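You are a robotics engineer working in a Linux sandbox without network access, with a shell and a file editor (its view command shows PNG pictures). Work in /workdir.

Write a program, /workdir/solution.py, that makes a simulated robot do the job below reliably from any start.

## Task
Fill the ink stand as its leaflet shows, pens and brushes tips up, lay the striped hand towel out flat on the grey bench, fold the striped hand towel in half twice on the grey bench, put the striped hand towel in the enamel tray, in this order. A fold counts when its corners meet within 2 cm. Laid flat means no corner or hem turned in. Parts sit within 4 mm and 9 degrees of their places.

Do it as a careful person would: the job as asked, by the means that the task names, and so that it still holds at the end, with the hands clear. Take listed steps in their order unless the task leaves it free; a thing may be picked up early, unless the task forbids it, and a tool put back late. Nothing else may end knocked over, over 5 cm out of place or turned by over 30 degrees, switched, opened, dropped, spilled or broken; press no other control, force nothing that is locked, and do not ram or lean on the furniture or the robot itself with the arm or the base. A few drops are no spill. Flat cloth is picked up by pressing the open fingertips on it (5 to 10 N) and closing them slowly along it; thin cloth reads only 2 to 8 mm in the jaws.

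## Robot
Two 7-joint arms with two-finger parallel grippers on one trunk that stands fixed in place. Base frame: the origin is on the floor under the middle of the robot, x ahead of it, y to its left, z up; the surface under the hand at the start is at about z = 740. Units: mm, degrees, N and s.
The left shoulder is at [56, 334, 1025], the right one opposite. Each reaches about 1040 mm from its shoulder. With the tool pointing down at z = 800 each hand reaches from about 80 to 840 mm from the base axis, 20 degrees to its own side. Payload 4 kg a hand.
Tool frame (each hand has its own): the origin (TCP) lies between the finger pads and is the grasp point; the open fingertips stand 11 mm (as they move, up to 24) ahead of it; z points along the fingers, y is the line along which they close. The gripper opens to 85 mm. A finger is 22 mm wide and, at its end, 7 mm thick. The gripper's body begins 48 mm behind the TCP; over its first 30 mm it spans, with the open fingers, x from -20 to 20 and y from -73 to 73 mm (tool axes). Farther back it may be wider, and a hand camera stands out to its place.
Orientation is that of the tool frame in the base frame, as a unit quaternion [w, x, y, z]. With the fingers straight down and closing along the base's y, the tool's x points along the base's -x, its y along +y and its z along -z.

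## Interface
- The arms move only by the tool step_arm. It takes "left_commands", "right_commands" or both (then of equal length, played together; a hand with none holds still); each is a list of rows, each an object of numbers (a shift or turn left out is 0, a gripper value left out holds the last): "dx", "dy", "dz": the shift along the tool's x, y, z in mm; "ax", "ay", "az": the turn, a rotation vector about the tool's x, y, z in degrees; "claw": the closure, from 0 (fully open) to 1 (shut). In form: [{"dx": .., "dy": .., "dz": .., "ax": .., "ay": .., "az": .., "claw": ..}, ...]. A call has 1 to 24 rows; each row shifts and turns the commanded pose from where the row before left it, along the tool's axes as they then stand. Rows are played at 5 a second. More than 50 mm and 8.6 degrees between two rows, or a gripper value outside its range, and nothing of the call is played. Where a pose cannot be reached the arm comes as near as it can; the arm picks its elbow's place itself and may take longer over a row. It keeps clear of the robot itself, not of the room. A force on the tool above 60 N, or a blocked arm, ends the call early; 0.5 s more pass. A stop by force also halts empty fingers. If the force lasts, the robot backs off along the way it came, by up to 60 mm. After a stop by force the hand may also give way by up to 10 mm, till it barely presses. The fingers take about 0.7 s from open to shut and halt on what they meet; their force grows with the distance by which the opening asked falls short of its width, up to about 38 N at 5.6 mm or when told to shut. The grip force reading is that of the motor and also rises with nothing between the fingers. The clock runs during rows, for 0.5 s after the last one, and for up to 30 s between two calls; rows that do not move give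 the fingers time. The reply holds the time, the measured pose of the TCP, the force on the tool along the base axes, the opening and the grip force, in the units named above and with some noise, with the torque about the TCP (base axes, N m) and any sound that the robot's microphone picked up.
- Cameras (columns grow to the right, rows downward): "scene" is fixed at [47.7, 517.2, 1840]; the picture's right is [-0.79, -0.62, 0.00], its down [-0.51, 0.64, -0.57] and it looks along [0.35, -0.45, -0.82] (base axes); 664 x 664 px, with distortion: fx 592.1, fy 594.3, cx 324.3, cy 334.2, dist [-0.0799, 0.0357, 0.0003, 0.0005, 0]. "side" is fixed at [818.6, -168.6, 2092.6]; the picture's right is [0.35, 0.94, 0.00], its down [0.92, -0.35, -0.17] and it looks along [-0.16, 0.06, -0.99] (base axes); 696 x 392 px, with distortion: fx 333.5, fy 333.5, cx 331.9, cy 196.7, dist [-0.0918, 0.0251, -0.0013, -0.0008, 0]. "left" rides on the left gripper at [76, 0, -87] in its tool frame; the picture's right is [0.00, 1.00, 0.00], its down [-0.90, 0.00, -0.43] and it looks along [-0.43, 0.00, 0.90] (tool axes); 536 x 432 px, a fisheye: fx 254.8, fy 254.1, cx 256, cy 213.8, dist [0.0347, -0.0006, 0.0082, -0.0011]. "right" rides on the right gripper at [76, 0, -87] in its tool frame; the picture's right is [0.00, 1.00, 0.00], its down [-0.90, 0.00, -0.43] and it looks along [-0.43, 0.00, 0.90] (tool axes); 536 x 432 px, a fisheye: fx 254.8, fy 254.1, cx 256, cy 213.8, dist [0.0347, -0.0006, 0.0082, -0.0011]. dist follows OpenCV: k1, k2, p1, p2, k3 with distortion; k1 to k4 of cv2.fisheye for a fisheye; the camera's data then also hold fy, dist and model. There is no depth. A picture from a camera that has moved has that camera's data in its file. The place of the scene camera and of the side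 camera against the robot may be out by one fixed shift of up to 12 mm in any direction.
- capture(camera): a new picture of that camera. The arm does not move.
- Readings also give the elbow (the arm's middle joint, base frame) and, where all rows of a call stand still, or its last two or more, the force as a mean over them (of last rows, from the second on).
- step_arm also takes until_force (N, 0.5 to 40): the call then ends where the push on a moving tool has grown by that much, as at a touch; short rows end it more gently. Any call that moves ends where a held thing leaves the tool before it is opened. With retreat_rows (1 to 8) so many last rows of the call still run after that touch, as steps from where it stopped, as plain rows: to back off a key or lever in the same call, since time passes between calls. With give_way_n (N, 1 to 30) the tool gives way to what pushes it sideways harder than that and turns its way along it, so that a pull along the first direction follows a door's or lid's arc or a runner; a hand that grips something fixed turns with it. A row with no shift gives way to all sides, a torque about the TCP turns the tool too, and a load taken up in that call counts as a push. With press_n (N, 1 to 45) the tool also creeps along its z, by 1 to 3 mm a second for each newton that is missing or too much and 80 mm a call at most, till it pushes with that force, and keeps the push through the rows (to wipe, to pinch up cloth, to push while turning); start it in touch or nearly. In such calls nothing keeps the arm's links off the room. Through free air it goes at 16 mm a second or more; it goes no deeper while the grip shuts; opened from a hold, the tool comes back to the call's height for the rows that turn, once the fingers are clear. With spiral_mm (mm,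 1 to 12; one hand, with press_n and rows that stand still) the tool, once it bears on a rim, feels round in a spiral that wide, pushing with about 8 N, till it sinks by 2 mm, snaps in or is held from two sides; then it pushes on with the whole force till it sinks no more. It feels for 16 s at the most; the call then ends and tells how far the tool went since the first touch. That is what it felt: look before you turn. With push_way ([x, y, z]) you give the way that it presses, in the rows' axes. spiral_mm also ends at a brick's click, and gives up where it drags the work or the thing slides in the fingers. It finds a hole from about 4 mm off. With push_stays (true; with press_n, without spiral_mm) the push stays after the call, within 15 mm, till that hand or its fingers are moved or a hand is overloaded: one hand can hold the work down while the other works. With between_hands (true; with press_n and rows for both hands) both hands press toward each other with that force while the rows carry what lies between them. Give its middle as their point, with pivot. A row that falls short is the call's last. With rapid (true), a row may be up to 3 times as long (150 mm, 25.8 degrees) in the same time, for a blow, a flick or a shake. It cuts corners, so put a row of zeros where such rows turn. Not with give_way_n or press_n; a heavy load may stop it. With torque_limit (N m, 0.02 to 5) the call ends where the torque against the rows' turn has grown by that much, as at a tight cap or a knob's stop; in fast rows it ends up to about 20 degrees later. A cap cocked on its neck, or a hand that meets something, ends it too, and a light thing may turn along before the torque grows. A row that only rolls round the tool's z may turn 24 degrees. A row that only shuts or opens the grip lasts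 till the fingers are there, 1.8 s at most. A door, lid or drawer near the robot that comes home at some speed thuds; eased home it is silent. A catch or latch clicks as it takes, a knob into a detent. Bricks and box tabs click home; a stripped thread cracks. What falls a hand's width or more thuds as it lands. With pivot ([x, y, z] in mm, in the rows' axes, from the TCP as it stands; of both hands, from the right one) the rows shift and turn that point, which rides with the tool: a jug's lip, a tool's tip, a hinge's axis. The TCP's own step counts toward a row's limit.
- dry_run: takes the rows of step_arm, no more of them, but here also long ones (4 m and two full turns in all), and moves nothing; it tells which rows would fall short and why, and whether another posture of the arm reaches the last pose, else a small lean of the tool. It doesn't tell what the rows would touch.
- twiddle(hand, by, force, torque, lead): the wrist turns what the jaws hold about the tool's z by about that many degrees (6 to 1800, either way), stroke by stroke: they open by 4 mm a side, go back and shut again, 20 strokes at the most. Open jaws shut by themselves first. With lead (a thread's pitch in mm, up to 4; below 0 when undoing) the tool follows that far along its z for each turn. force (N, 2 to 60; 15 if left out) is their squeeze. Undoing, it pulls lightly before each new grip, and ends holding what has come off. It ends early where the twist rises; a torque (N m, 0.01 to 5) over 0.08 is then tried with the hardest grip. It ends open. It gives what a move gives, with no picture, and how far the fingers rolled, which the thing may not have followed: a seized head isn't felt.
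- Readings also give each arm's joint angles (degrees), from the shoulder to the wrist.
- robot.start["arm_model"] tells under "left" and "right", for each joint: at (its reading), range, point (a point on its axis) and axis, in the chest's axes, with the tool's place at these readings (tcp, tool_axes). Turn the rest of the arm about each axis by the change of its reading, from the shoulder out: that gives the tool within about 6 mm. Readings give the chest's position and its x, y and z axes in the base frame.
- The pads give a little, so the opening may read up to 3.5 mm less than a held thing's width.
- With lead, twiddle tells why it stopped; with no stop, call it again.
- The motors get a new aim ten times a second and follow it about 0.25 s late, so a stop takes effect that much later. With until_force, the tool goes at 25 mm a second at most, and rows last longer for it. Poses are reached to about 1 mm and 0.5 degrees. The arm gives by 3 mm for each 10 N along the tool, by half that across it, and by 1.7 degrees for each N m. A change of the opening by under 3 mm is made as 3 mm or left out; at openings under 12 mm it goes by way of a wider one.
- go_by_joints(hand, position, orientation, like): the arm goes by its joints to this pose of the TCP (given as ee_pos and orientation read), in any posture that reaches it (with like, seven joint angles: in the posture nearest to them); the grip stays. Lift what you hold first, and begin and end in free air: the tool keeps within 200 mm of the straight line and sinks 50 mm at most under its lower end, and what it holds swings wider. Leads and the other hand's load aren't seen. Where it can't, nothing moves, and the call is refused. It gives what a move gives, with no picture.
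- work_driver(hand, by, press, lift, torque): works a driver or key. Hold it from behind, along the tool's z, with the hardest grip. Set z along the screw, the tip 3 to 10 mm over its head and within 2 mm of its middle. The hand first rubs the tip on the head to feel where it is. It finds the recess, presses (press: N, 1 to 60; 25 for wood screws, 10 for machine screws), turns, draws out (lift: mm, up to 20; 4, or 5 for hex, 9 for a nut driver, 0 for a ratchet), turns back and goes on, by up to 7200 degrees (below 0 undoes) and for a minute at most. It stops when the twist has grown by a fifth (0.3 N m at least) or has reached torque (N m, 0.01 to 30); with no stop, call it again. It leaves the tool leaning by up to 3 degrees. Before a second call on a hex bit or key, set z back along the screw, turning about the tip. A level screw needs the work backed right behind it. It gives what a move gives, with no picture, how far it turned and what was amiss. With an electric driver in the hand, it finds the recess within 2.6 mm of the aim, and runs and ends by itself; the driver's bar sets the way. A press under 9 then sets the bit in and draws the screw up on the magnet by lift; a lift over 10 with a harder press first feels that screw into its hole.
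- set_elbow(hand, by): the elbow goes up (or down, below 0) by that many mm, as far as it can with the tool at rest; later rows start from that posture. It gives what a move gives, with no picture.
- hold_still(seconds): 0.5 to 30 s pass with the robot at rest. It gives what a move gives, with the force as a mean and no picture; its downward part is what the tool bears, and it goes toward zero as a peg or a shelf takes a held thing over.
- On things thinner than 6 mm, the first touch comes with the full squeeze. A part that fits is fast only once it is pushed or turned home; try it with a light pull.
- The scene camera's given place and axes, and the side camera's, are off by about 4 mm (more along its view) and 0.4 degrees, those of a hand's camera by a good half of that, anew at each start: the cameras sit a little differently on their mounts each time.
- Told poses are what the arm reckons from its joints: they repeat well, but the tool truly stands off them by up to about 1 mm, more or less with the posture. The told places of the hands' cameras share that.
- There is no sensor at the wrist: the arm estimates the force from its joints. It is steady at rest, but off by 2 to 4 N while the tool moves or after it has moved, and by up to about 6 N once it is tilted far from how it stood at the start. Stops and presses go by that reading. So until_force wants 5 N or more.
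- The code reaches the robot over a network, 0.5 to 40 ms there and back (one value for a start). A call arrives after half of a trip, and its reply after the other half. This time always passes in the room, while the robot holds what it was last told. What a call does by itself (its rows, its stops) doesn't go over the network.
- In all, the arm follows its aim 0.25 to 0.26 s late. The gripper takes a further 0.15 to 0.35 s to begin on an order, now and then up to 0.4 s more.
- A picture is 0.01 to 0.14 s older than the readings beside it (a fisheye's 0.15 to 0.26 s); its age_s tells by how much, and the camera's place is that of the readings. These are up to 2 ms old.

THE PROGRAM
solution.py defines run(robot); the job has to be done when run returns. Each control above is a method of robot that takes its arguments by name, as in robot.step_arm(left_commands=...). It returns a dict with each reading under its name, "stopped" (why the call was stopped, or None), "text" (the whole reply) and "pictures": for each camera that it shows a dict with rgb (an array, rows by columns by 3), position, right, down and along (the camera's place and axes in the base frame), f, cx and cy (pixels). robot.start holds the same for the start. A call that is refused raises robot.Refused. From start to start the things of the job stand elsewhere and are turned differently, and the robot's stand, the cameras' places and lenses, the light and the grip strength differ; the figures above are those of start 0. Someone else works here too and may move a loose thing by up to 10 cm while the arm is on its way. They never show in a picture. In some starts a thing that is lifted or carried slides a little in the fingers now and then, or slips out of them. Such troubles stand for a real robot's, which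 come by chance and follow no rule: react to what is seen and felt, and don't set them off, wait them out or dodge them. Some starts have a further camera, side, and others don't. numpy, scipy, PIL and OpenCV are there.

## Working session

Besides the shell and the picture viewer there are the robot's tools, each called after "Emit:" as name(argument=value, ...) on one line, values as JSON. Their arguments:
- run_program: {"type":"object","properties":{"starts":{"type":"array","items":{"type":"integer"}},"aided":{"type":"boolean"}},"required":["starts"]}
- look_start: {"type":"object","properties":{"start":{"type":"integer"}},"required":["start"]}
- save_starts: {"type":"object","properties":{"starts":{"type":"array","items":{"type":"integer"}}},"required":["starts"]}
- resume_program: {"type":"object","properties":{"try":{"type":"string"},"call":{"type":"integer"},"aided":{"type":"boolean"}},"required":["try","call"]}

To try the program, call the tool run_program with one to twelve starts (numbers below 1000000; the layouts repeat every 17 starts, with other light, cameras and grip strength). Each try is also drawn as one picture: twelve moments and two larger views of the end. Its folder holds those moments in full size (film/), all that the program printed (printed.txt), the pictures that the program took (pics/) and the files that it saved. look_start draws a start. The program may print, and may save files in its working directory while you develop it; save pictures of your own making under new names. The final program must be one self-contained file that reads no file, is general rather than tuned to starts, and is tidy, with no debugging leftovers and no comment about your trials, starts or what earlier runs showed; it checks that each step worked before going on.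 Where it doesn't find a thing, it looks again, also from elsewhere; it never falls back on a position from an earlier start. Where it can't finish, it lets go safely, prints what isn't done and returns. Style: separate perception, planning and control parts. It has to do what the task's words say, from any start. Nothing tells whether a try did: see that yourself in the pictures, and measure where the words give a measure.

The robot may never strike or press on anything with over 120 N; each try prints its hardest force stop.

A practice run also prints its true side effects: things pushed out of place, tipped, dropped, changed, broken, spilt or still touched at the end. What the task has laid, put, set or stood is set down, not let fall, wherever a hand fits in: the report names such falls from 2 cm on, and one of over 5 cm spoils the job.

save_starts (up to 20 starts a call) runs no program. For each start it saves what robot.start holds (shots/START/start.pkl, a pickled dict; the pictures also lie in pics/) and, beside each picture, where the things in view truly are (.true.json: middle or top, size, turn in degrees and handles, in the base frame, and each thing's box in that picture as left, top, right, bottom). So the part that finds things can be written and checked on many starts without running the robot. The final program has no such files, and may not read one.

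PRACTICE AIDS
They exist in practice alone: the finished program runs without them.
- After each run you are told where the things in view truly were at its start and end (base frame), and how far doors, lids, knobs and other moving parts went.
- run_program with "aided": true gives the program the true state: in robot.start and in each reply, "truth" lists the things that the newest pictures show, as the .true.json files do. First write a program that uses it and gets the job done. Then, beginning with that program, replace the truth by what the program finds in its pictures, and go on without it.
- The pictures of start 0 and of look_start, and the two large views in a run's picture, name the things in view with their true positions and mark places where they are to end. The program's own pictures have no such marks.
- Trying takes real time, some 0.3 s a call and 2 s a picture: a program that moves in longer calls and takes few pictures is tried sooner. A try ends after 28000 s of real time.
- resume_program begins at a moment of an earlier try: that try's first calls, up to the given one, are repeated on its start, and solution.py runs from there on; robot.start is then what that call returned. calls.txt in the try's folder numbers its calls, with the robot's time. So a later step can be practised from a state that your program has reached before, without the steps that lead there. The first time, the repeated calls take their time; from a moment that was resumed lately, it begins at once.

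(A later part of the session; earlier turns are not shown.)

```bash
cd /workdir; cat src/e3_towel.py src/e4_job.py
```

```text
TIME_ALLOWED = 1700.0


class TowelWork:
    """Looking at the towel and taking hold of it, for the three steps that handle it."""

    def __init__(self, worker):
        self.worker, self.hands = worker, worker.hands
        self.holds, self.misses = {}, 0
        worker.survey()
        self.settle()

    @property
    def scene(self):
        return self.worker.scene

    def settle(self):
        """Choose where the towel is to lie, from the latest survey."""
        self.solid = Relief(self.scene, towel=False)
        self.place = flat_place(self.solid, self.scene)
        self.edge = level_frame((self.scene.front, self.place.point[1]), BENCH_Z, 0.0)

    def find(self):
        """The towel and its free corners. Where it does not show, the whole bench is looked over again."""
        if self.hands.time > TIME_ALLOWED:
            raise Unfinished("the towel has taken too long")
        for aside in (0.0, 45.0, -45.0, 0.0):
            middle = self.scene.towel_middle()
            if middle is not None:
                cloth, corners = self.inspect("right", middle if distance(middle, self.place.point) > 70.0 else self.place.point[:2])
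                if cloth.area > 0.15 * TOWEL_LENGTH * TOWEL_WIDTH:
                    return cloth, corners
            if self.scene.tray is not None:
                self.fetch_from_tray()
            self.worker.survey(aside)
            self.settle()
        raise Unfinished("the towel was not found on the bench")

    def look_down(self, point):
        return self.worker.look_down("right", point, 345.0, Relief(self.scene), facing=0.0, tilts=(8.0, 20.0)) or self.worker.look("right")

    def look_in_tray(self):
        middle = self.scene.tray.point
        return Cloth(self.look_down(middle), self.scene, middle[:2], TRAY_FLOOR + 8.0, tray=True)

    def fetch_from_tray(self):
        """If the towel lies in the tray, lift it back onto the bench."""
        def route(hold):
            return [hold.tool.shifted(UP * 150.0), *raise_route(hold, self.place, hold.tool)]

        cloth, tray = self.look_in_tray(), self.scene.tray
        spots = cloth.plan.xy[cloth.stripes() & cloth.plan.inside(footprint(tray, TRAY_SIZE - 90.0))]
        if len(spots) > 200:
            holds = self.plain_holds("right", spots[np.linalg.norm(spots - spots.mean(0), axis=1).argmin()])
            if holds and self.take(holds, route):
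                self.carry(route)
            self.give_up_holds()

    def inspect(self, hand, middle):
        """The towel and its free corners, from two looks."""
        cloths = []
        if not self.holds:
            self.worker.make_way_for(hand, Relief(self.scene))
        for aside in (70.0, -20.0):
            pose = viewpoint(hand, self.solid, middle + [0.0, aside * SIDE[hand]], 345.0, 0.0, tilts=(8.0, 20.0))
            if pose is not None:
                self.worker.reach(hand, pose, Relief(self.scene), opening=85.0)
            cloths.append(Cloth(self.worker.look(hand), self.scene, middle))
        corners = [seen_twice(first, second, corner) for first, second in zip(cloths, cloths[::-1]) for corner in first.corners()]
        corners.sort(key=lambda corner: -corner.score)
        corners = [corner for index, corner in enumerate(corners) if all(distance(corner.point, other.point) > 15.0 for other in corners[:index])]
        self.scene.towel_seen(cloths[-1])
        note("inspect", hand, cloths[-1], corners)
        return cloths[-1], corners

    def easiest(self, holds, route_for):
        """Of several holds for one hand, the one that strains the arm least on the route to come."""
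        def strain(hold):
            path = path_through(hold.hand, [hold.tool, hold.tool, *route_for(hold)])
            return max(-2.0, self.hands.arms[hold.hand].best_posture(self.hands.joints(hold.hand), path, self.solid.wall)[1])

        return min(holds, key=strain) if len(holds) > 1 else holds[0]

    def choose(self, choices, route_for):
        """The easiest hold at the first place that has any; where pinches keep missing, at the next places in turn."""
        choices = [holds for holds in choices if holds]
        return self.easiest(choices[self.misses // 2 % len(choices)], route_for) if choices else None

    def corner_holds(self, hand, corner):
        return corner_holds(hand, corner, self.solid, self.scene, other_way=self.misses % 2 == 1)

    def plain_holds(self, hand, point):
        return plain_holds(hand, point, self.solid, self.scene)

    def holding(self, hand):
        return hand in self.holds and self.worker.has_cloth(hand)

    def take(self, holds, route_for):
        """Pinch the towel with one hand or both; tell whether all have hold."""
        hands, relief = self.hands, Relief(self.scene)
        if len(holds) == 1 and not self.holds:
            self.worker.make_way_for(holds[0].hand, relief)
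        for hold in sorted(holds, key=lambda hold: hold.hand != "right"):
            above = hold.tool.shifted(UP * (35.0 if hold.corner else 75.0))
            if not self.worker.reach(hold.hand, above, relief, opening=hold.opening, then=[hold.tool, *route_for(hold)]):
                self.misses += 2
                return False
        held = self.worker.pinch({hold.hand: hold.tool for hold in holds}, holds[0].opening, {hold.hand: hold.shift for hold in holds}, holds[0].layered)
        self.holds.update({hold.hand: hold for hold in holds})
        self.misses = 0 if held else self.misses + 1
        note("took", {hold.hand: (hands.opening(hold.hand), hold.corner and (hold.corner.free, kind_of(hold.corner)[1] * SIDE[hold.hand])) for hold in holds})
        return held

    def carry(self, route_for, step=25.0, **options):
        """Take every holding hand along its route; tell whether they all got there with the towel."""
        stopped = self.hands.follow({hand: route_for(hold) for hand, hold in self.holds.items()}, step=step, **options)
        self.scene.towel_moved(self.place)
        return stopped is None and all(map(self.holding, self.holds))

    def shake(self, swing):
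        """Loosen the folds of the hanging towel."""
        aim = dict(self.hands.aim)
        return self.carry(lambda hold: [aim[hold.hand].shifted(np.multiply(swing, share)) for share in (1, -1, 1, -1, 1, -1, 0, 0)], 140.0, rapid=True)

    def let_go(self, *hands):
        if hands:
            self.hands.stay(hands, 2, opening=30.0)
            self.hands.follow({hand: [self.hands.aim[hand].shifted(UP * 60.0 - self.hands.aim[hand].axes[:, 2] * 30.0)] for hand in hands}, step=25.0)
        for hand in hands:
            del self.holds[hand]

    def spread_ridge(self, hands, opening):
        if hands:
            self.worker.unpinch(hands, opening)
        for hand in hands:
            del self.holds[hand]

    def give_up_holds(self):
        """Whatever still hangs from the hands is first laid in the middle of its place."""
        hands, place = self.hands, self.place
        for _ in range(3):
            self.let_go(*[hand for hand in self.holds if not self.holding(hand)])
            tips = [tip_of(hands.aim[hand]) for hand in self.holds]
            if all(tip[2] < BENCH_Z + 42.0 and tip[0] > self.scene.front + 10.0 for tip in tips):
                break
            if len(tips) == 2:
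                span = distance(*tips) - 15.0
                self.carry(lambda hold: [*diagonal_route(hold, place, span, True), hold.pose(place, 100.0, span / 2, 20.0)])
                continue
            self.worker.make_way_for(next(iter(self.holds)), Relief(self.scene))
            drawn_out = tips[0][2] < BENCH_Z + 70.0 and tips[0][0] > self.scene.front + 30.0
            self.carry(lambda hold: ([] if drawn_out else raise_route(hold, place, hands.aim[hold.hand]) + draw_route(hold, place))
                       + [hold.pose(place, 20.0, 150.0, 18.0, (10.0, 0.0))])
        self.let_go(*self.holds)


class Spreader:
    """The second step: find the two corners of a long hem, let the towel hang from them and lay it out."""

    def __init__(self, work):
        self.work, self.hands = work, work.hands

    def run(self):
        """The frame of the towel once it lies flat on the bench."""
        work, tried, laid_anew, pair = self.work, [], 0, None
        for _ in range(36):
            cloth, corners = work.find()
            frame, found = open_frame(cloth, corners)
            note("open", frame, list(found), frame and cloth.shear(frame))
            if frame is not None:
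                flat = lies_flat(cloth, frame, found, 16.0 if laid_anew < 2 else 26.0)
                if self.touch_up(cloth, frame, found, flat, tried):
                    continue
                if flat:
                    return frame
                corners = hem_to_lay_anew(cloth, frame, found, better=laid_anew % 3 == (2 if cloth.area > 0.93 * TOWEL_LENGTH * TOWEL_WIDTH else 0))
                laid_anew += 1
            tried = []
            pair = self.long_pair(corners, 160.0) if frame is not None or pair is None else None
            if pair is None:
                pair = self.work_from_one_corner(cloth, corners)
                work.give_up_holds()
            if pair is not None and work.take(pair, self.spread_route):
                span = self.stretch()
                if span is not None and not self.lay_over_edge(span):
                    self.lay_drawn_out(span)
            work.give_up_holds()
        raise Unfinished("the towel is not laid out flat")

    def touch_up(self, cloth, frame, found, flat, tried):
        """Do one thing that the open towel needs and that is not yet among those `tried`; tell whether there was any."""
        work = self.work
        outline, wanted = (footprint(each, (TOWEL_WIDTH, TOWEL_LENGTH)) for each in (frame, work.place))
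        off = np.linalg.norm(outline - wanted, axis=1).max()
        if tried.count("slide") < 3 and off < 170.0 and (outline[:, 0].min() < work.scene.front + 2.0 or off > (45.0 if flat else 25.0)):
            tried.append("slide")
            self.slide(frame, work.place.shifted([3.0, 0.0, 0.0]))
        elif len(found) > 2 and abs(cloth.shear(frame)) > 0.6 and "square" not in tried:
            tried.append("square")
            self.pull_square(frame, cloth.shear(frame))
        else:
            return False
        return True

    def spread_route(self, hold):
        return [hang_pose(hold, self.work.place, LONG_SPAN), *edge_route(hold, self.work.edge, LONG_SPAN)]

    def long_pair(self, corners, least):
        """Holds for both hands on two corners at least so far apart, whose long hems point at each other."""
        work, pairs, corners = self.work, [], clear_corners(corners)
        for left in corners:
            for right in corners:
                across = left.point - right.point
                skew = max(angle_between(right.long, across), angle_between(left.long, -across))
                if left.striped != right.striped and least < np.linalg.norm(across) < TOWEL_LENGTH + 12.0 and across[1] > 0.5 * abs(across[0]) and skew < 60.0:
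                    pairs.append((0.01 * skew - left.score - right.score, left, right))
        for _, left, right in sorted(pairs, key=lambda pair: pair[0]):
            holds = [work.corner_holds(hand, corner) for hand, corner in zip(HANDS, (left, right))]
            if all(holds):
                pair = [work.easiest(choices, self.spread_route) for choices in holds]
                if hands_apart(pair[0].tool, pair[1].tool) > 35.0:
                    return pair
        return None

    def work_from_one_corner(self, cloth, corners):
        """The right hand keeps one corner while the left tries others. Drawn out, the towel ends in a corner;
        stretched between those two and laid down, it shows the other two. If a whole long hem shows, return holds on that."""
        work, place = self.work, self.work.place

        def route(hold):
            return raise_route(hold, place, hold.tool) + draw_route(hold, place) + self.spread_route(hold)

        choices = [work.corner_holds("right", corner) for corner in sorted(clear_corners(corners), key=lambda corner: -corner_merit(corner))]
        anchor = work.choose(choices + [work.plain_holds("right", point) for point in cloth.tips()], route)
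        if anchor is None or not work.take([anchor], route) or not self.draw_out() or self.hands.opening("right") > 4.5:
            return None
        diagonal_end, laid_out = None, False
        for _ in range(4):
            cloth, corners = work.inspect("left", place.point[:2])
            pair = self.long_pair(corners, TOWEL_LENGTH - 25.0) if laid_out else None
            second = self.second_hold(anchor, diagonal_end, cloth, corners)
            if pair is not None or second is None:
                return pair
            if not work.take([second], self.spread_route):
                work.let_go(*work.holds.keys() & {"left"})
                continue
            span = self.stretch()
            if span is None or self.lay_over_edge(span):
                break
            laid_out = span > LONG_SPAN - 55.0
            if laid_out and (not self.lay_drawn_out(span) or span < LONG_SPAN + 35.0):
                break
            diagonal_end = tip_of(self.hands.aim["left"]) if laid_out else None
            work.let_go("left")
            if not laid_out and not self.draw_out():
                break
        return None

    def draw_out(self):
        """Let the towel hang from the right hand, shake it and trail it out on the bench; tell whether the hand still has it."""
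        work = self.work
        work.worker.make_way_for("right", Relief(work.scene))
        return (work.carry(lambda hold: raise_route(hold, work.place, self.hands.aim["right"]), 30.0) and work.shake([0.0, 45.0, 40.0])
                and work.carry(lambda hold: draw_route(hold, work.place), 30.0))

    def second_hold(self, anchor, diagonal_end, cloth, corners):
        """A hold for the left hand on the other corner of the held hem, or else on the far end of the towel."""
        work, held = self.work, self.hands.aim["right"]
        corners, tips = second_places(anchor.corner, tip_of(held), diagonal_end, corners, cloth.tips())
        choices = [work.corner_holds("left", corner) for corner in corners] + [work.plain_holds("left", point) for point in tips]
        return work.choose([[hold for hold in holds if hands_apart(hold.tool, held) > 35.0] for holds in choices], self.spread_route)

    def stretch(self):
        """Lift the towel, pull it taut and shake it; the span between the hands, or None."""
        work, hands, place = self.work, self.hands, self.work.place
        span = np.clip(distance(hands.aim["left"].point, hands.aim["right"].point) - 25.0, 235.0, 370.0)
        if not work.carry(lambda hold: [hang_pose(hold, place, span)]):
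            return None
        hands.rest()
        work.carry(lambda hold: [hang_pose(hold, place, 435.0)], 5.0, until_force=6.0)
        span = distance(tip_of(hands.pose("left")), tip_of(hands.pose("right"))) - 6.0
        note("stretched", span)
        if all(map(work.holding, HANDS)) and work.carry(lambda hold: [hang_pose(hold, place, span - 35.0)]) and work.shake([50.0, 0.0, 35.0]):
            note("shaken")
            return span
        return None

    def lay_over_edge(self, span):
        """If the hands hold a long hem, lay the towel out; tell whether they did.

        A pinched hem stays turned in. Let go over the bench's edge it falls open; the towel is slid back later.
        """
        work = self.work
        if not -55.0 < span - LONG_SPAN < 35.0 or not work.carry(lambda hold: edge_route(hold, work.edge, span)[:-1]):
            return False
        if not self.trails_open() or not work.carry(lambda hold: edge_route(hold, work.edge, span)[-1:]):
            return False
        self.hands.stay(HANDS, 4, opening=34.0)
        self.hands.follow({hand: [self.hands.aim[hand].shifted(UP * 50.0)] for hand in HANDS}, step=20.0)
        work.holds.clear()
        note("released")
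        return True

    def lay_drawn_out(self, span):
        """Lay down what the hands hold so that the other corners show, the one next to the right hand's on top."""
        work, corner = self.work, self.work.holds["right"].corner
        away = corner is None or kind_of(corner)[1] < 0
        return work.carry(lambda hold: [hang_pose(hold, work.place, span - 10.0), *diagonal_route(hold, work.place, span, away)])

    def trails_open(self):
        """Whether the whole lower hem trails far behind the hands, so that the towel will stay on the bench when let go."""
        for hand in HANDS:
            tip = tip_of(self.hands.aim[hand])[:2]
            cloth = Cloth(self.work.worker.look(hand), self.work.scene, tip + [60.0, -100.0 * SIDE[hand]])
            note("trail", hand, cloth, cloth.trail(tip, SIDE[hand]) >= 124.0, [int(cloth.trail(tip, SIDE[hand]))])
            if cloth.trail(tip, SIDE[hand]) < 124.0:
                return False
        return True

    def drag(self, moves):
        """Press the closed fingertips of both hands on the towel and move each from a start to a goal."""
        work, hands = self.work, self.hands
        poses = {hand: sliding_poses(hand, *moves[hand], facing_and_lean(hand, hands.aim[hand].axes)[0], work.solid) for hand in HANDS}
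        for hand in HANDS[::-1]:
            if poses[hand] is None or not work.worker.reach(hand, poses[hand][0].shifted(UP * 25.0), work.solid, opening=0.0, then=poses[hand]):
                return
        hands.follow({hand: poses[hand][:1] for hand in HANDS}, until_force=8.0)
        hands.stay(HANDS, 4, press_n=6.0)
        hands.follow({hand: [hands.aim[hand].shifted(end.point - start.point)] for hand, (start, end) in poses.items()}, step=10.0, press_n=6.0)
        hands.follow({hand: [hands.aim[hand].shifted(UP * 40.0)] for hand in HANDS}, step=20.0)
        hands.forget_press(HANDS)
        note("slid")

    def slide(self, frame, goal):
        """Draw the open towel by its far corners from one frame to another."""
        self.drag({hand: [corner_of(each, 1, SIDE[hand]).inside(48.0, 45.0) for each in (frame, goal)] for hand in HANDS})

    def pull_square(self, frame, shear):
        """Draw the ends of the shorter diagonal apart: the halves of a sheared towel would miss each other."""
        ends = {hand: corner_of(frame, -np.sign(shear) * SIDE[hand], SIDE[hand]).inside(40.0, 30.0) for hand in HANDS}
        pull = 4.0 + 3.6 * min(abs(shear), 4.0)
        self.drag({hand: [end, end + unit(end - frame.point[:2]) * pull] for hand, end in ends.items()})


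class Folder:
    """The last two steps. A fold is made by lifting the towel at its middle line and laying it down again."""

    def __init__(self, work):
        self.work, self.hands = work, work.hands

    def run(self, flat, spread):
        """Tell whether the towel lies in the tray, folded twice. It is put there only if its corners lie within `spread` of each other.

        The outer layer has the longer way round the second crease, most of all in the top half; the first crease is swung to make up for that.
        """
        solid = self.work.solid
        crease, span = middle_crease(flat, (0.0, 0.0), -1.2), TOWEL_WIDTH - 2 * HEM_OFFSET
        half = self.fold(crease, crease_holds(crease, span, False, solid), span, TOWEL_LENGTH / 2, 63.0, (20.0, 8.0))
        if half is None or not half.measures((TOWEL_WIDTH, TOWEL_LENGTH / 2), (12.0, 10.0), 0.93):
            return False
        crease, span = middle_crease(half.frame, (1.0, -0.4), 0.2), half.depth - 2 * HEM_OFFSET - 1.0
        packet = self.fold(crease, crease_holds(crease, span, True, solid), span, TOWEL_WIDTH / 2, 46.0, (65.0, 40.0, 20.0, 8.0))
        if packet is None or not packet.measures((TOWEL_LENGTH / 2, TOWEL_WIDTH / 2), (20.0, 20.0), 0.905):
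            return False
        note("fold spread", corner_spread(packet.cloth))
        return corner_spread(packet.cloth) < spread and self.put_in_tray(packet)

    def fold(self, crease, holds, span, depth, sink, margins):
        """The hands turn the towel in the air, so that it ends with the new crease away from the robot. Return its outline, or None.

        It is drawn onto the bench by the first of the `margins` for which there is room.
        """
        work, edge, ridge = self.work, self.work.edge, 0.45 * holds[1].opening - 5.8
        plan = best_drape([Drape(crease, edge.shifted([depth - ridge + margin, 0.0, 0.0]), span - 2.0, ridge, depth - ridge, lean, edge, sink)
                           for lean in (40.0, 34.0, 28.0, 22.0, 15.0) for margin in margins], holds, work.solid)
        note("fold plan", [hold.tilt for hold in holds], plan.lean, plan.end, plan.spare(holds, work.solid))
        if not (self.take_layers if holds[0].layered else self.take_ridge)(holds, plan.route):
            return None
        if not any(work.carry(plan.lift_route, step) for step in (20.0, 8.0)) or not work.carry(plan.lay_route, 20.0):
            return None
        note("fold laid", plan.lean)
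        self.hands.stay(HANDS, 2, opening=plan.OPENING)
        self.hands.follow({hand: plan.retreat(hold) for hand, hold in work.holds.items()}, step=15.0)
        work.holds.clear()
        return self.outline(plan.end.place([ridge - 4.0 - depth / 2, 0.0, 0.0]))

    def take_layers(self, holds, route_for):
        """Loose layers slip on each other when they are gathered. So the right hand, at the old crease, first lifts both into a ridge for the left."""
        work, (left, right) = self.work, holds
        if not (self.take_ridge([right], route_for) and work.carry(lambda hold: [hold.tool.shifted(UP * TENT_HEIGHT)], 12.0)
                and self.take_ridge([left], route_for)):
            return False
        tip, along = tip_of(self.hands.aim["left"])[:2], heading(right.tool.point - left.tool.point)
        cloth = Cloth(work.worker.look("left"), work.scene, tip)
        wings = [cloth.reach(tip, along + side * np.array([70.0, 76.0, 82.0])) for side in (1, -1)]
        note("wings", cloth, np.array(wings), tip)
        if max(wings) < (TOWEL_WIDTH - left.opening) / 2 + 18.0:
            return True
        work.spread_ridge(HANDS, left.opening)
        return False

    def take_ridge(self, holds, route_for):
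        """A pinch that missed or jammed is made anew, a jammed one on the ridge as it stands. If that keeps failing, the ridge is spread out again."""
        work, opening = self.work, holds[0].opening
        for _ in range(4):
            work.take(holds, route_for)
            if any(hold.hand not in work.holds for hold in holds):
                break
            holds = [hold for hold in holds if not hold.thickness[0] < self.hands.opening(hold.hand) < hold.thickness[1]]
            if not holds:
                return True
            anew = HEM_OPENING if all(work.holding(hold.hand) for hold in holds) else opening
            holds = [hold.again(anew) for hold in holds]
            work.spread_ridge([hold.hand for hold in holds], anew)
        work.spread_ridge(list(work.holds), opening)
        return False

    def outline(self, middle):
        """The folded towel as it lies about `middle`."""
        cloth = Cloth(self.work.look_down(middle), self.work.scene, middle[:2], BENCH_Z + 5.0)
        self.work.scene.towel_seen(cloth)
        folded = Folded.of(cloth)
        note("fold seen", cloth, folded and folded.frame, folded and folded.breadth, folded and folded.depth, folded and 100 * folded.filled)
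        return folded

    def look_at_tray(self):
        """Update the tray's frame from a look at it, or else from a survey."""
        work = self.work
        for aside in (0.0, 45.0, -45.0):
            tray = work.scene.tray
            if tray is not None:
                tray = find_tray(Plan.around([work.look_down(tray.point)], tray.point, 250.0, BENCH_Z + 20.0, 2.0))
            if tray is not None:
                work.scene.tray = tray
                return
            work.worker.survey(aside)
        if work.scene.tray is None:
            raise Unfinished("the enamel tray was not found")

    def put_in_tray(self, packet):
        """The folded towel is pinched at one end and drawn into the tray."""
        work = self.work
        self.look_at_tray()
        tray, hold = work.scene.tray, packet_hold(packet)
        route = tray_route(hold, tray)
        if not self.take_ridge([hold], lambda _: route) or not work.carry(lambda _: route, 15.0):
            return False
        note("fold dragged")
        self.set_down(route[-1])
        work.scene.towel = None
        cloth = work.look_in_tray()
        note("fold seen", cloth, "in tray", tray, lies_in_tray(cloth, tray), np.array(cloth.plan.rectangle(cloth.stripes())[2:]) if cloth.stripes().any() else 0)
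        return lies_in_tray(cloth, tray)

    def set_down(self, tool):
        """Open the right hand so that only its outer finger moves, and lift it off."""
        hands, openings = self.hands, np.linspace(16.0, 30.0, 3)
        poses = [tool.shifted(tool.axes[:, 1] * (width - 10.0) / 2) for width in openings]
        hands.play({"right": poses}, openings)
        hands.move("right", poses[-1].shifted(UP * 60.0), step=20.0)
        self.work.holds.clear()


def put_towel_away(worker):
    """Lay the towel out, fold it and put it in the tray. After a fold that went wrong it is laid out anew."""
    work = TowelWork(worker)
    for spread in (17.0, 17.0, 18.0, 18.0, 19.0, 20.0, 20.0):
        if Folder(work).run(Spreader(work).run(), spread):
            return
        note("again")
        work.give_up_holds()
    raise Unfinished("the towel does not lie folded in the tray")


def run(robot):
    worker = Worker(robot)
    filler = StandFiller(worker)
    steps = [("fill the ink stand", filler.run),
             ("lay out the towel, fold it twice and put it in the tray", lambda: put_towel_away(worker)),
             ("see that the ink stand is still filled", filler.fill)]
    try:
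        worker.survey()
        while steps:
            steps[0][1]()
            del steps[0]
    except (Unfinished, robot.Refused) as trouble:
        print(f"Stopped, {trouble}. Not done: " + "; ".join(name for name, _ in steps) + ".")
    worker.stand_back()
```

```bash
cd /workdir; cat src/b2_things.py src/b3_scene.py
```

```text
# --------------------------------------------------------------------------------------
# Perception: the things on the bench
# --------------------------------------------------------------------------------------

STAND_SIZE = np.array([92.0, 224.0])
STAND_TOP = BENCH_Z + 26.0
SEAT_Z = BENCH_Z + 6.0
BOARD_TOP = BENCH_Z + 9.0
TRAY_SIZE = np.array([240.0, 190.0])
TRAY_TOP = BENCH_Z + 25.0
TRAY_FLOOR = BENCH_Z + 4.0
PEN_SHAFT = 104.5
PEN_REST = BOARD_TOP + 15.0


def tinted(hue, spread, strength):
    """A test for a clear colour by its hue, which stays when glare makes it pale."""
    return lambda light, red, blue: (abs(wrap(np.degrees(np.arctan2(blue, red)) - hue)) < spread) & (np.hypot(red, blue) > strength)


# Each colour as a test on brightness, red/green and blue/green, relative to the bench.
COLOURS = {
    "bench": lambda light, red, blue: (abs(light) < 0.25) & (abs(red) < 0.045) & (abs(blue) < 0.05),
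    "black": lambda light, red, blue: (light < -0.42) & (abs(red - 0.03) < 0.13) & (abs(blue) < 0.13),
    "red": tinted(0.0, 15.0, 0.47),
    "blue": lambda light, red, blue: (blue > 0.3) & (red < 0.1) & (blue + red > 0.16),
    "green": tinted(-130.0, 22.0, 0.28),
    "orange": tinted(-52.0, 14.0, 0.47),
    "purple": tinted(56.0, 22.0, 0.3),
    "yellow": tinted(-85.0, 16.0, 0.42),
    "white": lambda light, red, blue: (light > 0.14) & (abs(red - 0.05) < 0.075) & (abs(blue + 0.01) < 0.075),
    "brown": lambda light, red, blue: (light < -0.1) & (red > 0.15) & (red < 0.52) & (blue > -0.4) & (blue < 0.0),
    "wood": lambda light, red, blue: (light > -0.1) & (red > 0.11) & (red < 0.3) & (blue > -0.5) & (blue < -0.18),
    "stripe": lambda light, red, blue: (blue - red > 0.16) & (blue > 0.04) & (red < -0.04) & (blue + red < 0.17),
    "cream": lambda light, red, blue: (light > -0.55) & (red > 0.045) & (red < 0.19) & (blue < -0.045) & (blue > -0.21),
}


def coloured(picture, colour):
    """The mask of a colour in a View or a Plan."""
    return COLOURS[colour](*np.moveaxis(picture.tones, -1, 0)) & (picture.valid if isinstance(picture, View) else picture.seen)


def ring_points(radius, z, count=16):
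    return np.array([at(way(angle) * radius, z) for angle in np.arange(count) * 360.0 / count])


@dataclass(frozen=True, eq=False)
class Shape:
    """A kind of part. Its frame has the origin in the middle of its foot and z along its axis."""
    width: float
    height: float
    pieces: tuple


def barrel(radius, low, high):
    return np.vstack([ring_points(radius, low), ring_points(radius, high)])


BOTTLE = Shape(32.0, 55.0, (box_points((-16, -16, 0), (16, 16, 39)), barrel(11.0, 39.0, 55.0)))
POT = Shape(38.0, 52.0, (barrel(19.0, 0.0, 52.0),))
PEN = Shape(12.0, 150.0, (barrel(6.0, 0.0, PEN_SHAFT),))


@dataclass(frozen=True, eq=False)
class Part:
    """`shade` weighs the tones so that the part stands out; `seat` is in the stand's frame (x to its back)."""
    name: str
    shape: Shape
    colour: str
    shade: tuple
    seat: tuple


# What the leaflet shows, in the order of its steps.
PARTS = (
    Part("black ink bottle", BOTTLE, "black", (-1.0, 0.0, 0.0), (-18.0, 84.0)),
    Part("red ink bottle", BOTTLE, "red", (-0.6, 0.7, 0.0), (-18.0, 30.0)),
    Part("blue ink bottle", BOTTLE, "blue", (-0.7, -0.2, 0.8), (-18.0, -24.0)),
    Part("rinsing pot", POT, "white", (1.2, 0.0, 0.8), (-18.0, -80.0)),
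    Part("green dip pen", PEN, "green", (-0.2, -0.9, -0.3), (30.0, 84.0)),
    Part("orange dip pen", PEN, "orange", (0.0, 0.8, -0.5), (30.0, 30.0)),
    Part("purple ink brush", PEN, "purple", (0.0, 0.3, 0.8), (30.0, -24.0)),
    Part("yellow ink brush", PEN, "yellow", (0.0, 0.0, -0.8), (30.0, -80.0)),
)


def level_frame(xy, z, yaw):
    return Pose(at(xy, z), turn_z(yaw))


def footprint(frame, size):
    return frame.place(np.array([[1, 1, 0], [-1, 1, 0], [-1, -1, 0], [1, -1, 0]]) * at(np.asarray(size) / 2, 0))[:, :2]


def tilt_of(pose):
    return float(np.degrees(np.arccos(np.clip(pose.axes[2, 2], -1.0, 1.0))))


def lying_frame(foot, z, top_heading):
    """The frame of a part on its side, its y level."""
    axis = at(way(top_heading), 0.0)
    return Pose(at(foot, z), np.array([-UP, np.cross(UP, axis), axis]).T)


def find_leaflet(plan):
    """Frame at the middle of the leaflet's foot (x to its back), and the mask that it hides."""
    pieces = blobs(closed(coloured(plan, "white"), 8 / plan.cell), 4000 / plan.cell ** 2)
    far = [piece for piece in pieces if plan.xy[piece][:, 0].min() > 560]
    if not far:
        return None, np.zeros(plan.seen.shape, bool)
    mask = hull_of(far[0])
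    points = plan.xy[mask]
    hull = cv2.convexHull(points.astype(np.float32))[:, 0]
    edges = np.roll(hull, -1, 0) - hull
    near_side = ((hull + edges / 2)[:, 0] < points[:, 0].mean() + 30.0) & (np.abs(edges[:, 0]) < np.abs(edges[:, 1]))
    yaw = wrap(heading(edges[np.argmax(np.linalg.norm(edges, axis=1) * near_side)]) + 90.0, 180.0)
    depth, along = points @ way(yaw), points @ way(yaw + 90.0)
    foot = along[depth < depth.min() + 25.0]
    return level_frame(way(yaw) * depth.min() + way(yaw + 90.0) * (foot.min() + foot.max()) / 2, BENCH_Z, yaw), grown(mask, 10 / plan.cell)


def find_stand(plan, hidden=None):
    """The stand's top, roughly, from its brown outline."""
    brown = coloured(plan, "brown") if hidden is None else coloured(plan, "brown") & ~hidden
    for piece in blobs(closed(opened(brown, 3 / plan.cell), 8 / plan.cell), 5000 / plan.cell ** 2):
        middle, angle, length, width = plan.rectangle(piece)
        if 195 < length < 265 and 60 < width < 135 and abs(wrap(angle - 90.0, 180.0)) < 50:
            return level_frame(middle, STAND_TOP, wrap(angle - 90.0, 180.0))
    return None


def stand_edges():
    """Points on the edges of the stand's top, their normals away from the hollow, and which are its outline."""
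    points, normals, outline = [], [], []

    def rectangle(middle, size, counts, is_outline):
        for axis in (0, 1):
            for sign in (1.0, -1.0):
                for share in np.linspace(-0.4, 0.4, counts[axis]):
                    normal, along = np.eye(2)[axis] * sign, np.eye(2)[1 - axis]
                    points.append(middle + (normal / 2 + along * share) * size)
                    normals.append(normal)
                    outline.append(is_outline)

    rectangle(np.zeros(2), STAND_SIZE, (20, 10), True)
    for part in PARTS:
        if part.shape is BOTTLE:
            rectangle(np.array(part.seat), np.array([33.0, 33.0]), (5, 5), False)
            continue
        radius, count = (19.3, 20) if part.shape is POT else (6.5, 12)
        for normal in ring_points(1.0, 0.0, count)[:, :2]:
            points.append(part.seat + normal * radius)
            normals.append(normal)
            outline.append(False)
    return np.c_[points, np.zeros(len(points))], np.c_[normals, np.zeros(len(points))], np.array(outline)


def rising_edges(view, camera, image, points, normals, reach):
    """For each point the pixel where `image` rises most steeply along its normal, and by how much per mm."""
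    offsets = np.arange(-reach, reach + 0.01, 0.25)
    pixels = view.project(points[:, None] + offsets[None, :, None] * normals[:, None], camera)
    slopes = 4.0 * ndimage.gaussian_filter1d(view.sample(image, pixels), 3.0, axis=1, order=1, mode="nearest")
    best, index = slopes.argmax(1), np.arange(len(points))
    clear = (best > 0) & (best < len(offsets) - 1) & view.sees(pixels).all(1)
    return pixels[index, best], slopes[index, best] * clear


def fit_stand(views, stand, calibrate=False):
    """Fit the stand's edges in the views; returns its frame, the mount error and the share of edges that agree."""
    points, normals, outline = stand_edges()
    greys = [view.rgb.astype(np.float32).mean(-1) for view in views]
    browns = [coloured(view, "brown").astype(np.float32) for view in views]
    benches = [(np.abs(view.tones[..., 1]) < 0.06).astype(np.float32) * (view.tones[..., 0] < 0.12) for view in views]
    values = np.r_[stand.point[:2], stand.yaw, np.zeros(6 if calibrate else 0)]

    def placed(values):
        frame = level_frame(values, STAND_TOP, values[2])
        cameras = [view.corrected(values[3:]) if calibrate else view.camera for view in views]
        return frame.place(points), normals @ frame.axes.T, cameras

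    def misses(values):
        world, _, cameras = placed(values)
        parts = [((view.project(world[use], camera) - found) * across).sum(1)
                 for view, camera, (use, found, across) in zip(views, cameras, matches)]
        return np.concatenate(parts + ([values[3:] / [4, 4, 6, 0.5, 0.5, 0.5]] if calibrate else []))

    for reach in (9.0, 5.0, 3.0, 2.0):
        world, outward, cameras = placed(values)
        matches = []
        for view, camera, grey, brown, bench in zip(views, cameras, greys, browns, benches):
            found, rise = rising_edges(view, camera, grey, world, outward, reach)
            step = (view.project(world + outward, camera) - view.project(world - outward, camera)) / 2
            beyond, before = found + 4.0 * step, found - 4.0 * step
            clean = np.where(outline, view.sample(brown, before) * view.sample(bench, beyond), view.sample(brown, beyond)) > 0.5
            faces_away = ((camera.point - world) * outward).sum(1) < np.where(outline, 0.0, 7.0)
            use = clean & faces_away & (rise > 1.5)
            matches.append((use, found[use], step[use] / (step[use] ** 2).sum(1)[:, None]))
        if sum(use.sum() for use, _, _ in matches) < 30:
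            return stand, np.zeros(6), 0.0
        values = least_squares(misses, values, loss="cauchy", f_scale=reach / 6).x
    agreeing = (np.abs(misses(values)) < 0.8).sum() / (len(points) * len(views))
    return level_frame(values, STAND_TOP, values[2]), values[3:], float(agreeing)


def find_board(plan):
    for piece in blobs(closed(opened(coloured(plan, "wood"), 5 / plan.cell), 25 / plan.cell), 25000 / plan.cell ** 2):
        middle, angle, length, width = plan.rectangle(piece)
        return level_frame(middle, BOARD_TOP, angle), np.array([length, width])
    return None, None


def find_tray(plan, hidden=None):
    """The tray's rim, from its broad white floor."""
    white = coloured(plan, "white") if hidden is None else coloured(plan, "white") & ~hidden
    white = closed(white, 10 / plan.cell) & ~grown(coloured(plan, "stripe"), 6 / plan.cell)
    for piece in blobs(opened(white, 28 / plan.cell), 22000 / plan.cell ** 2):
        middle, angle, length, width = plan.rectangle(piece)
        if 205 < length < 275 and 160 < width < 225:
            return level_frame(middle, TRAY_TOP, angle)
    return None


def find_towel(plan, hidden):
    """The mask of the towel: the cream and blue patch that has the most stripes."""
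    stripes = coloured(plan, "stripe") & ~hidden
    cloth = (coloured(plan, "cream") | stripes | coloured(plan, "white")) & ~hidden
    pieces = blobs(opened(closed(cloth, 4 / plan.cell), 4 / plan.cell), 3000 / plan.cell ** 2)
    best = max(pieces, key=lambda piece: (piece & stripes).sum(), default=None)
    if best is None or plan.area(best & stripes) < 200:
        return None
    return ndimage.binary_fill_holes(best)


def whiteness(tones):
    return tones[..., 0] - np.maximum(0.0, tones[..., 1] - 0.1) - np.maximum(0.0, -tones[..., 2] - 0.07)


def rim_contrast(plan):
    """For each cell, how much a pot's rim around it is whiter than what lies inside and outside it."""
    white = whiteness(plan.tones)
    cells = np.stack(np.indices(white.shape)[::-1], -1).astype(np.float32)
    sectors = []
    for angle in range(0, 360, 30):
        inner, rim, outer = (View.sample(white, cells + way(angle) * radius / plan.cell) for radius in (12.0, 17.3, 23.0))
        sectors.append(np.minimum(rim - inner, 0.3) + np.minimum(rim - outer, 0.3) - 0.5 * np.maximum(0.0, 0.1 - rim))
    return np.sort(sectors, 0)[1:7].mean(0) * plan.seen


def part_spots(part, views, low, high, hidden):
    """Places where a part may be, the likeliest first; `hidden(plan)` masks what is known to be something else."""
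    plan = Plan(views, low, high, BENCH_Z + {BOTTLE: 35.0, POT: 54.0, PEN: 20.0}[part.shape], 2.0)
    free = plan.seen & ~hidden(plan)
    if part.shape is POT:
        score = rim_contrast(plan) * free
        peaks = (score > 0.12) & (score == ndimage.maximum_filter(score, 15))
        return [plan.xy[peaks][index] for index in np.argsort(-score[peaks])]
    alike, shade, ranked = coloured(plan, part.colour), plan.tones @ np.float32(part.shade), []
    mask = closed(opened(alike & free, 1), 2)
    off_stand = ~grown(opened(coloured(plan, "brown"), 5), 8)
    cores = [opened(alike & free, 2)] if part.shape is PEN else [opened(mask, 5), opened(mask & off_stand, 3)]
    for piece in (piece for whole in [mask] + cores for piece in blobs(whole, 250 / plan.cell ** 2)):
        middle, _, length, width = plan.rectangle(piece)
        doubt = 3.0 * alike[grown(piece, 5) & ~piece].mean() - shade[piece].mean()
        if part.shape is PEN and 45 < length < 190 and width < 30:
            ranked.append((doubt + 0.5 * abs(np.log(length / PEN_SHAFT)), middle))
        elif part.shape is BOTTLE and length < 85 and width > 20 and alike[grown(piece, 5) & ~piece].mean() < 0.4:
            ranked.append((doubt + abs(np.log(plan.area(piece) / 1300.0)), middle))
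    spots = []
    for _, middle in sorted(ranked, key=lambda spot: spot[0]):
        if all(distance(middle, spot) > 20.0 for spot in spots):
            spots.append(middle)
    return spots


def outline_of(shape, pose, view):
    """Pixels along the outline of a part in a picture, and the outward normals there."""
    hulls = [cv2.convexHull(view.project(pose.place(piece)).astype(np.float32))[:, 0] for piece in shape.pieces]
    edges = [np.roll(hull, -1, 0) - hull for hull in hulls]
    lengths = [np.linalg.norm(edge, axis=1) + 1e-6 for edge in edges]
    outward = [edge[:, ::-1] * [1.0, -1.0] / length[:, None] for edge, length in zip(edges, lengths)]
    pixels, normals = [], []
    for index, (hull, edge, length) in enumerate(zip(hulls, edges, lengths)):
        ends = np.cumsum(length)
        along = np.arange(0.5, ends[-1], 1.5)
        which = np.searchsorted(ends, along)
        points = hull[which] + edge[which] * (1.0 - (ends[which] - along) / length[which])[:, None]
        bare = np.ones(len(points), bool)
        for other in set(range(len(hulls))) - {index}:
            bare &= ((points[:, None] - hulls[other]) * outward[other]).sum(-1).max(1) > 0.0
        pixels.append(points[bare])
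        normals.append(outward[index][which][bare])
    return np.vstack(pixels), np.vstack(normals)


def outline_contrast(view, shade, pixels, normals):
    """How much more the inside of an outline looks like the part than the outside, from -1 to 1."""
    step = view.sample(shade, pixels - 1.5 * normals) - view.sample(shade, pixels + 1.5 * normals)
    seen = view.sees(pixels)
    return (np.tanh(step / 0.45) * seen).sum(-1) / np.maximum(seen.sum(-1), 0.7 * seen.shape[-1])


def slide_outline(shape, start, view, shade, reach):
    """The best contrast over level shifts of a part, and the frame that gives it."""
    pixels, normals = outline_of(shape, start, view)
    steps = np.arange(-reach, reach + 0.1, 1.5)
    shifts = np.stack(np.meshgrid(steps, steps, [0.0]), -1).reshape(-1, 3)
    middle = start.place(UP * shape.height / 2)
    moved = view.project(middle + shifts) - view.project(middle)
    contrast = outline_contrast(view, shade, pixels[None, ::2] + moved[:, None], normals[None, ::2])
    return float(contrast.max()), start.shifted(shifts[contrast.argmax()])


def settle_outline(shape, start, views, shades, level):
    """Shift and turn a part till its outlines have the most contrast; with `level` it only turns about the vertical."""
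    middle = start.place(UP * shape.height * 0.45)

    def posed(values):
        swing = turn(np.array([0.0, 0.0, values[3]] if level else [values[4], values[5], values[3]]) * 120.0 / shape.height)
        shift = values[:3] * [1.0, 1.0, 2.0 * (len(views) > 1)]
        return Pose(middle + shift + swing @ (start.point - middle), swing @ start.axes)

    def cost(values):
        pose = posed(values)
        contrasts = [outline_contrast(view, shade, *outline_of(shape, pose, view)) for view, shade in zip(views, shades)]
        return 0.001 * values[2] ** 2 - np.mean(contrasts)

    count = 4 if level else 6
    simplex = np.vstack([np.zeros(count), np.diag([1.5, 1.5, 2.0, 1.5, 4.0, 4.0][:count])])
    fit = minimize(cost, simplex[0], method="Nelder-Mead", options={"initial_simplex": simplex, "xatol": 0.1, "fatol": 0.002})
    return float(-fit.fun), posed(fit.x)


def pen_tip_first(view, pose):
    """Turn a pen's frame end for end if the ferrule and nib show beyond its foot."""
    def contrast(start, sign):
        line = pose.place(np.outer(start + sign * np.arange(4.0, 34.0, 2.0), UP))
        beside = unit(np.cross(pose.axes[:, 2], UP)) * 8.0
        pixels = [view.project(line + beside * side) for side in (0, 1, -1)]
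        middle, left, right = (view.sample(view.tones, row) for row in pixels)
        seen = view.sees(np.stack(pixels)).all(0)
        change = np.minimum(np.linalg.norm(middle - left, axis=1), np.linalg.norm(middle - right, axis=1))
        return change[seen].mean() if seen.sum() > 4 else 0.12

    if contrast(0.0, -1.0) > contrast(PEN_SHAFT, 1.0):
        return Pose(pose.place(UP * PEN_SHAFT), pose.axes * [1.0, -1.0, -1.0])
    return pose


def fit_pot(views, spot, feet=(BENCH_Z, SEAT_Z, BOARD_TOP, STAND_TOP)):
    """An upright pot, from its rim."""
    def best_at(top, near, reach, cell):
        plans = [Plan.around([view], near, reach + 25.0, top, cell) for view in views]
        score = np.mean([rim_contrast(plan) for plan in plans], 0) * plans[0].near(near, reach)
        score = cv2.GaussianBlur(score.astype(np.float32), (0, 0), 0.8 / cell)
        return float(score.max()), plans[0].xy.reshape(-1, 2)[score.argmax()], top

    _, middle, top = max((best_at(foot + POT.height, spot, 25.0, 1.0) for foot in feet), key=lambda found: found[0])
    score, middle, top = best_at(top, middle, 4.0, 0.4)
    return level_frame(middle, top - POT.height, 0.0) if score > 0.15 else None


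def fit_part(part, views, spot):
    """The frame of a part near `spot`, standing, lying or leaning; None unless the views agree with it."""
    shape = part.shape
    if shape is POT:
        standing = fit_pot(views, spot)
        if standing is not None:
            return standing
    shades = [view.tones @ np.float32(part.shade) for view in views]
    if shape is PEN:
        plan = Plan.around(views[:1], spot, 90.0, BENCH_Z + 20.0, 1.0)
        pieces = blobs(opened(coloured(plan, part.colour), 3), 300)
        if not pieces:
            return None
        middle, angle, _, _ = plan.rectangle(max(pieces, key=lambda piece: (np.hypot(*plan.tones[piece][:, 1:].T) ** 3).sum()))
        starts = [lying_frame(middle - way(angle) * PEN_SHAFT / 2, BENCH_Z + z, angle) for z in (6.0, 24.0)]
    else:
        starts = [lying_frame(spot - way(angle) * 22.0, BENCH_Z + shape.width / 2 + 2.0, angle) for angle in range(0, 360, 10)]
        if shape is BOTTLE:
            starts += [level_frame(spot, BENCH_Z + z, angle) for angle in range(0, 90, 6) for z in (0.0, 9.0)]
    rough = sorted((slide_outline(shape, start, views[0], shades[0], 21.0) for start in starts), key=lambda fit: -fit[0])
    contrast, pose = max((settle_outline(shape, start, views, shades, True) for _, start in rough[:3]), key=lambda fit: fit[0])
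    if len(views) > 1 and contrast < 0.6:
        more, leaning = settle_outline(shape, pose, views, shades, False)
        if more > contrast + 0.07 and abs(tilt_of(leaning) - tilt_of(pose)) > 7.0:
            contrast, pose = more, leaning
    fit_part.miss = contrast
    if contrast < 0.36:
        return None
    return pen_tip_first(views[0], pose) if shape is PEN else pose


def find_foot(view, part, near):
    """Where an upright pen stands on the stand's top: seen on that level, it is a band that ends at its near side."""
    toward = at(unit((view.camera.point - near)[:2]), 0.0)
    along, beside = np.arange(-35.0, 22.0, 0.25), np.arange(-16.0, 16.1, 0.25)
    pixels = view.project(at(near, STAND_TOP) + along[:, None, None] * toward + beside[:, None] * np.cross(UP, toward))
    tones = view.sample(view.tones, pixels)
    own, ground = (COLOURS[colour](*np.moveaxis(tones, -1, 0)) for colour in (part.colour, "brown"))
    if own.sum() < 1000 or ground.sum() < 1000:
        return None
    own, ground = (np.median(tones[mask], 0)[1:] for mask in (own, ground))
    band = blobs(opened((tones[..., 1:] - ground) @ (own - ground) > 0.5 * (own - ground) @ (own - ground), 5))[0]
    end = np.flatnonzero(band.sum(1) >= 12)[-1]
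    if not 60 < end < len(along) - 4:
        return None
    middle = beside[np.nonzero(band[end - 56:end - 28])[1]].mean()
    return at(near, STAND_TOP) + (along[end] - 4.5) * toward + middle * np.cross(UP, toward)


def pen_end(view, part, frame):
    """How far along its axis a held pen's colour ends; None if it does not show. That changes when it slides in the fingers."""
    along = np.arange(26.0, -26.0, -0.25)
    pixels = view.project(frame.place(np.outer(along, UP)))[:, None] + np.outer(np.arange(-2.0, 3.0), [1.0, 0.0])
    tint, rgb = view.sample(view.tones, pixels).mean(1)[:, 1:], view.sample(view.rgb.astype(np.float32), pixels).mean(1)
    own = np.median(tint[:24], 0)
    other = tint @ unit(own) < 0.6 * np.linalg.norm(own)
    if not (COLOURS[part.colour](0.0, *own) and other.any()):
        return None
    steps = np.linalg.norm(ndimage.gaussian_filter1d(rgb, 3.0, axis=0, order=1, mode="nearest"), axis=1)
    return float(along[(steps * (np.abs(along - along[other.argmax()]) < 3.0)).argmax()])


def find_hole(view, near):
    """The middle of a pen hole in the stand's top."""
    plan = Plan.around([view], near, 19.0, STAND_TOP, 0.25)
    radius = np.hypot(*(np.indices((73, 73)) - 36.0)) * plan.cell
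    hollow, rim = (radius > 3.5) & (radius < 6.0), (radius > 7.0) & (radius < 9.0)
    kernel = (rim / rim.sum() - hollow / hollow.sum()).astype(np.float32)
    score = cv2.filter2D(plan.tones[..., 0], -1, kernel) * plan.near(near, 8.0)
    find_hole.score = score.max()
    return at(plan.xy.reshape(-1, 2)[score.argmax()], STAND_TOP) if score.max() > 0.08 else None


@dataclass
class Scene:
    """What is known of the bench: from a survey, and from closer looks since."""
    plan: Plan
    bench: np.ndarray
    bare: np.ndarray
    front: float
    leaflet: Pose
    behind: np.ndarray
    stand: Pose
    board: Pose
    board_size: np.ndarray
    tray: Pose
    towel: np.ndarray = None
    spots: dict = field(default_factory=dict)
    seated: set = field(default_factory=set)

    def resample(self, mask, plan):
        return self.plan.values(mask, plan.xy) > 0.5

    def furniture(self, plan, tray=True):
        """Mask in another plan of all that cannot be the towel on the bench."""
        mask = ~self.resample(self.bench & ~self.behind, plan)
        if self.board is not None:
            mask |= plan.inside(footprint(self.board, self.board_size + 4.0)) & ~coloured(plan, "stripe") & (plan.tones[..., 2] < -0.15)
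        if tray and self.tray is not None:
            mask |= plan.inside(footprint(self.tray, TRAY_SIZE + 14.0))
        return mask

    def floor_under(self, xy):
        for frame, size, z in ((self.stand, STAND_SIZE, STAND_TOP), (self.board, self.board_size, BOARD_TOP), (self.tray, TRAY_SIZE, TRAY_FLOOR)):
            if frame is not None and (np.abs(frame.local(at(xy, 0.0))[:2]) < size / 2).all():
                return z
        return BENCH_Z

    def towel_middle(self):
        return None if self.towel is None else self.plan.xy[self.towel].mean(0)

    def towel_seen(self, cloth):
        """Where the towel lay before, the bench is bare now."""
        if self.towel is not None:
            self.bare |= grown(self.towel, 8) & self.bench
        mask = cloth.plan.values(cloth.mask, self.plan.xy) > 0.5
        self.towel = mask if mask.any() else None

    def towel_moved(self, place):
        """Till it is seen again, the towel is taken to lie about a place."""
        if self.towel is not None:
            self.bare |= grown(self.towel, 8) & self.bench
        self.towel = self.plan.inside(footprint(place, (200.0, 260.0)))

    def seat_of(self, part, turned=0.0):
        return level_frame(self.stand.place(at(part.seat, 0.0)), SEAT_Z, self.stand.yaw + turned)


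SURVEY_LOW, SURVEY_HIGH = (150.0, -860.0), (1000.0, 580.0)


def find_bench(plan, before):
    """The mask of the bench's top and the x of its front edge, which things may hide in part."""
    grey = opened(closed(coloured(plan, "bench"), 2), 6)
    bench = hull_of(blobs(grey, 1)[0]) if before is None else grown(before.bench, 4)
    columns = (grey & bench).any(0) & (np.abs(plan.xy[0, :, 1] - plan.xy[bench][:, 1].mean()) < 450.0)
    front = float(np.percentile(plan.xy[(grey & bench)[:, columns].argmax(0), 0, 0], 30))
    return (bench if before is None else before.bench) & (plan.xy[..., 0] >= front), front


def read_scene(views, before):
    """Make a Scene from views that cover the bench. A stand, tray or board that does not show now is taken to be where it was `before`."""
    plan = Plan(views, SURVEY_LOW, SURVEY_HIGH, BENCH_Z + 20.0, 2.0)
    ground = Plan(views, SURVEY_LOW, SURVEY_HIGH, BENCH_Z, 2.0)
    bench, front = find_bench(ground, before)
    leaflet, behind = find_leaflet(plan)
    board, board_size = find_board(plan)
    shaded = (np.abs(plan.tones[..., 1:]) < 0.06).all(-1) & (plan.tones[..., 0] < 0.27) & (plan.tones[..., 0] > -0.4)
    scene = Scene(plan, bench, closed(shaded & plan.seen, 3) & bench, front, leaflet, behind, find_stand(plan, behind),
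                  board, board_size, find_tray(plan, behind | ~grown(bench, 20)))
    if before is not None:
        scene.stand, scene.tray, scene.seated = scene.stand or before.stand, scene.tray or before.tray, before.seated
        if board is None:
            scene.board, scene.board_size = before.board, before.board_size
    scene.towel = find_towel(plan, scene.furniture(plan))
    for part in PARTS:
        if part not in scene.seated:
            scene.spots[part] = loose_spots(part, views, scene, SURVEY_LOW, SURVEY_HIGH)
    return scene


def loose_spots(part, views, scene, low, high):
    """Places on the bench where a part may be; those on the stand or the towel come last."""
    spots = part_spots(part, views, low, high, lambda plan: ~scene.resample(shrunk(scene.bench, 5) & ~scene.behind, plan))
    inner = shrunk(scene.towel, 8) if scene.towel is not None else np.zeros_like(scene.bench)

    def doubt(spot):
        return (scene.floor_under(spot) == STAND_TOP) + float(scene.plan.values(inner, spot))

    return sorted(spots, key=doubt)


def shows_seated(view, scene, part):
    """Whether the part shows where its seat would put it."""
    seat = scene.seat_of(part)
    if part.shape is POT:
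        found = fit_pot([view], seat.point[:2], (SEAT_Z,))
        return found is not None and distance(found.point, seat.point) < 5.0
    points = np.outer(np.arange(60.0, 101.0, 4.0), UP) if part.shape is PEN else ring_points(6.0, BOTTLE.height)
    pixels = view.project(seat.place(points))
    light, red, blue = view.sample(view.tones, pixels).T
    if part.colour == "black":
        return bool(np.mean((np.abs(red - 0.03) < 0.1) & (light < 0.0)) > 0.7)
    return bool(view.sample(grown(coloured(view, part.colour), 1).astype(np.float32), pixels).mean() > 0.6)
```

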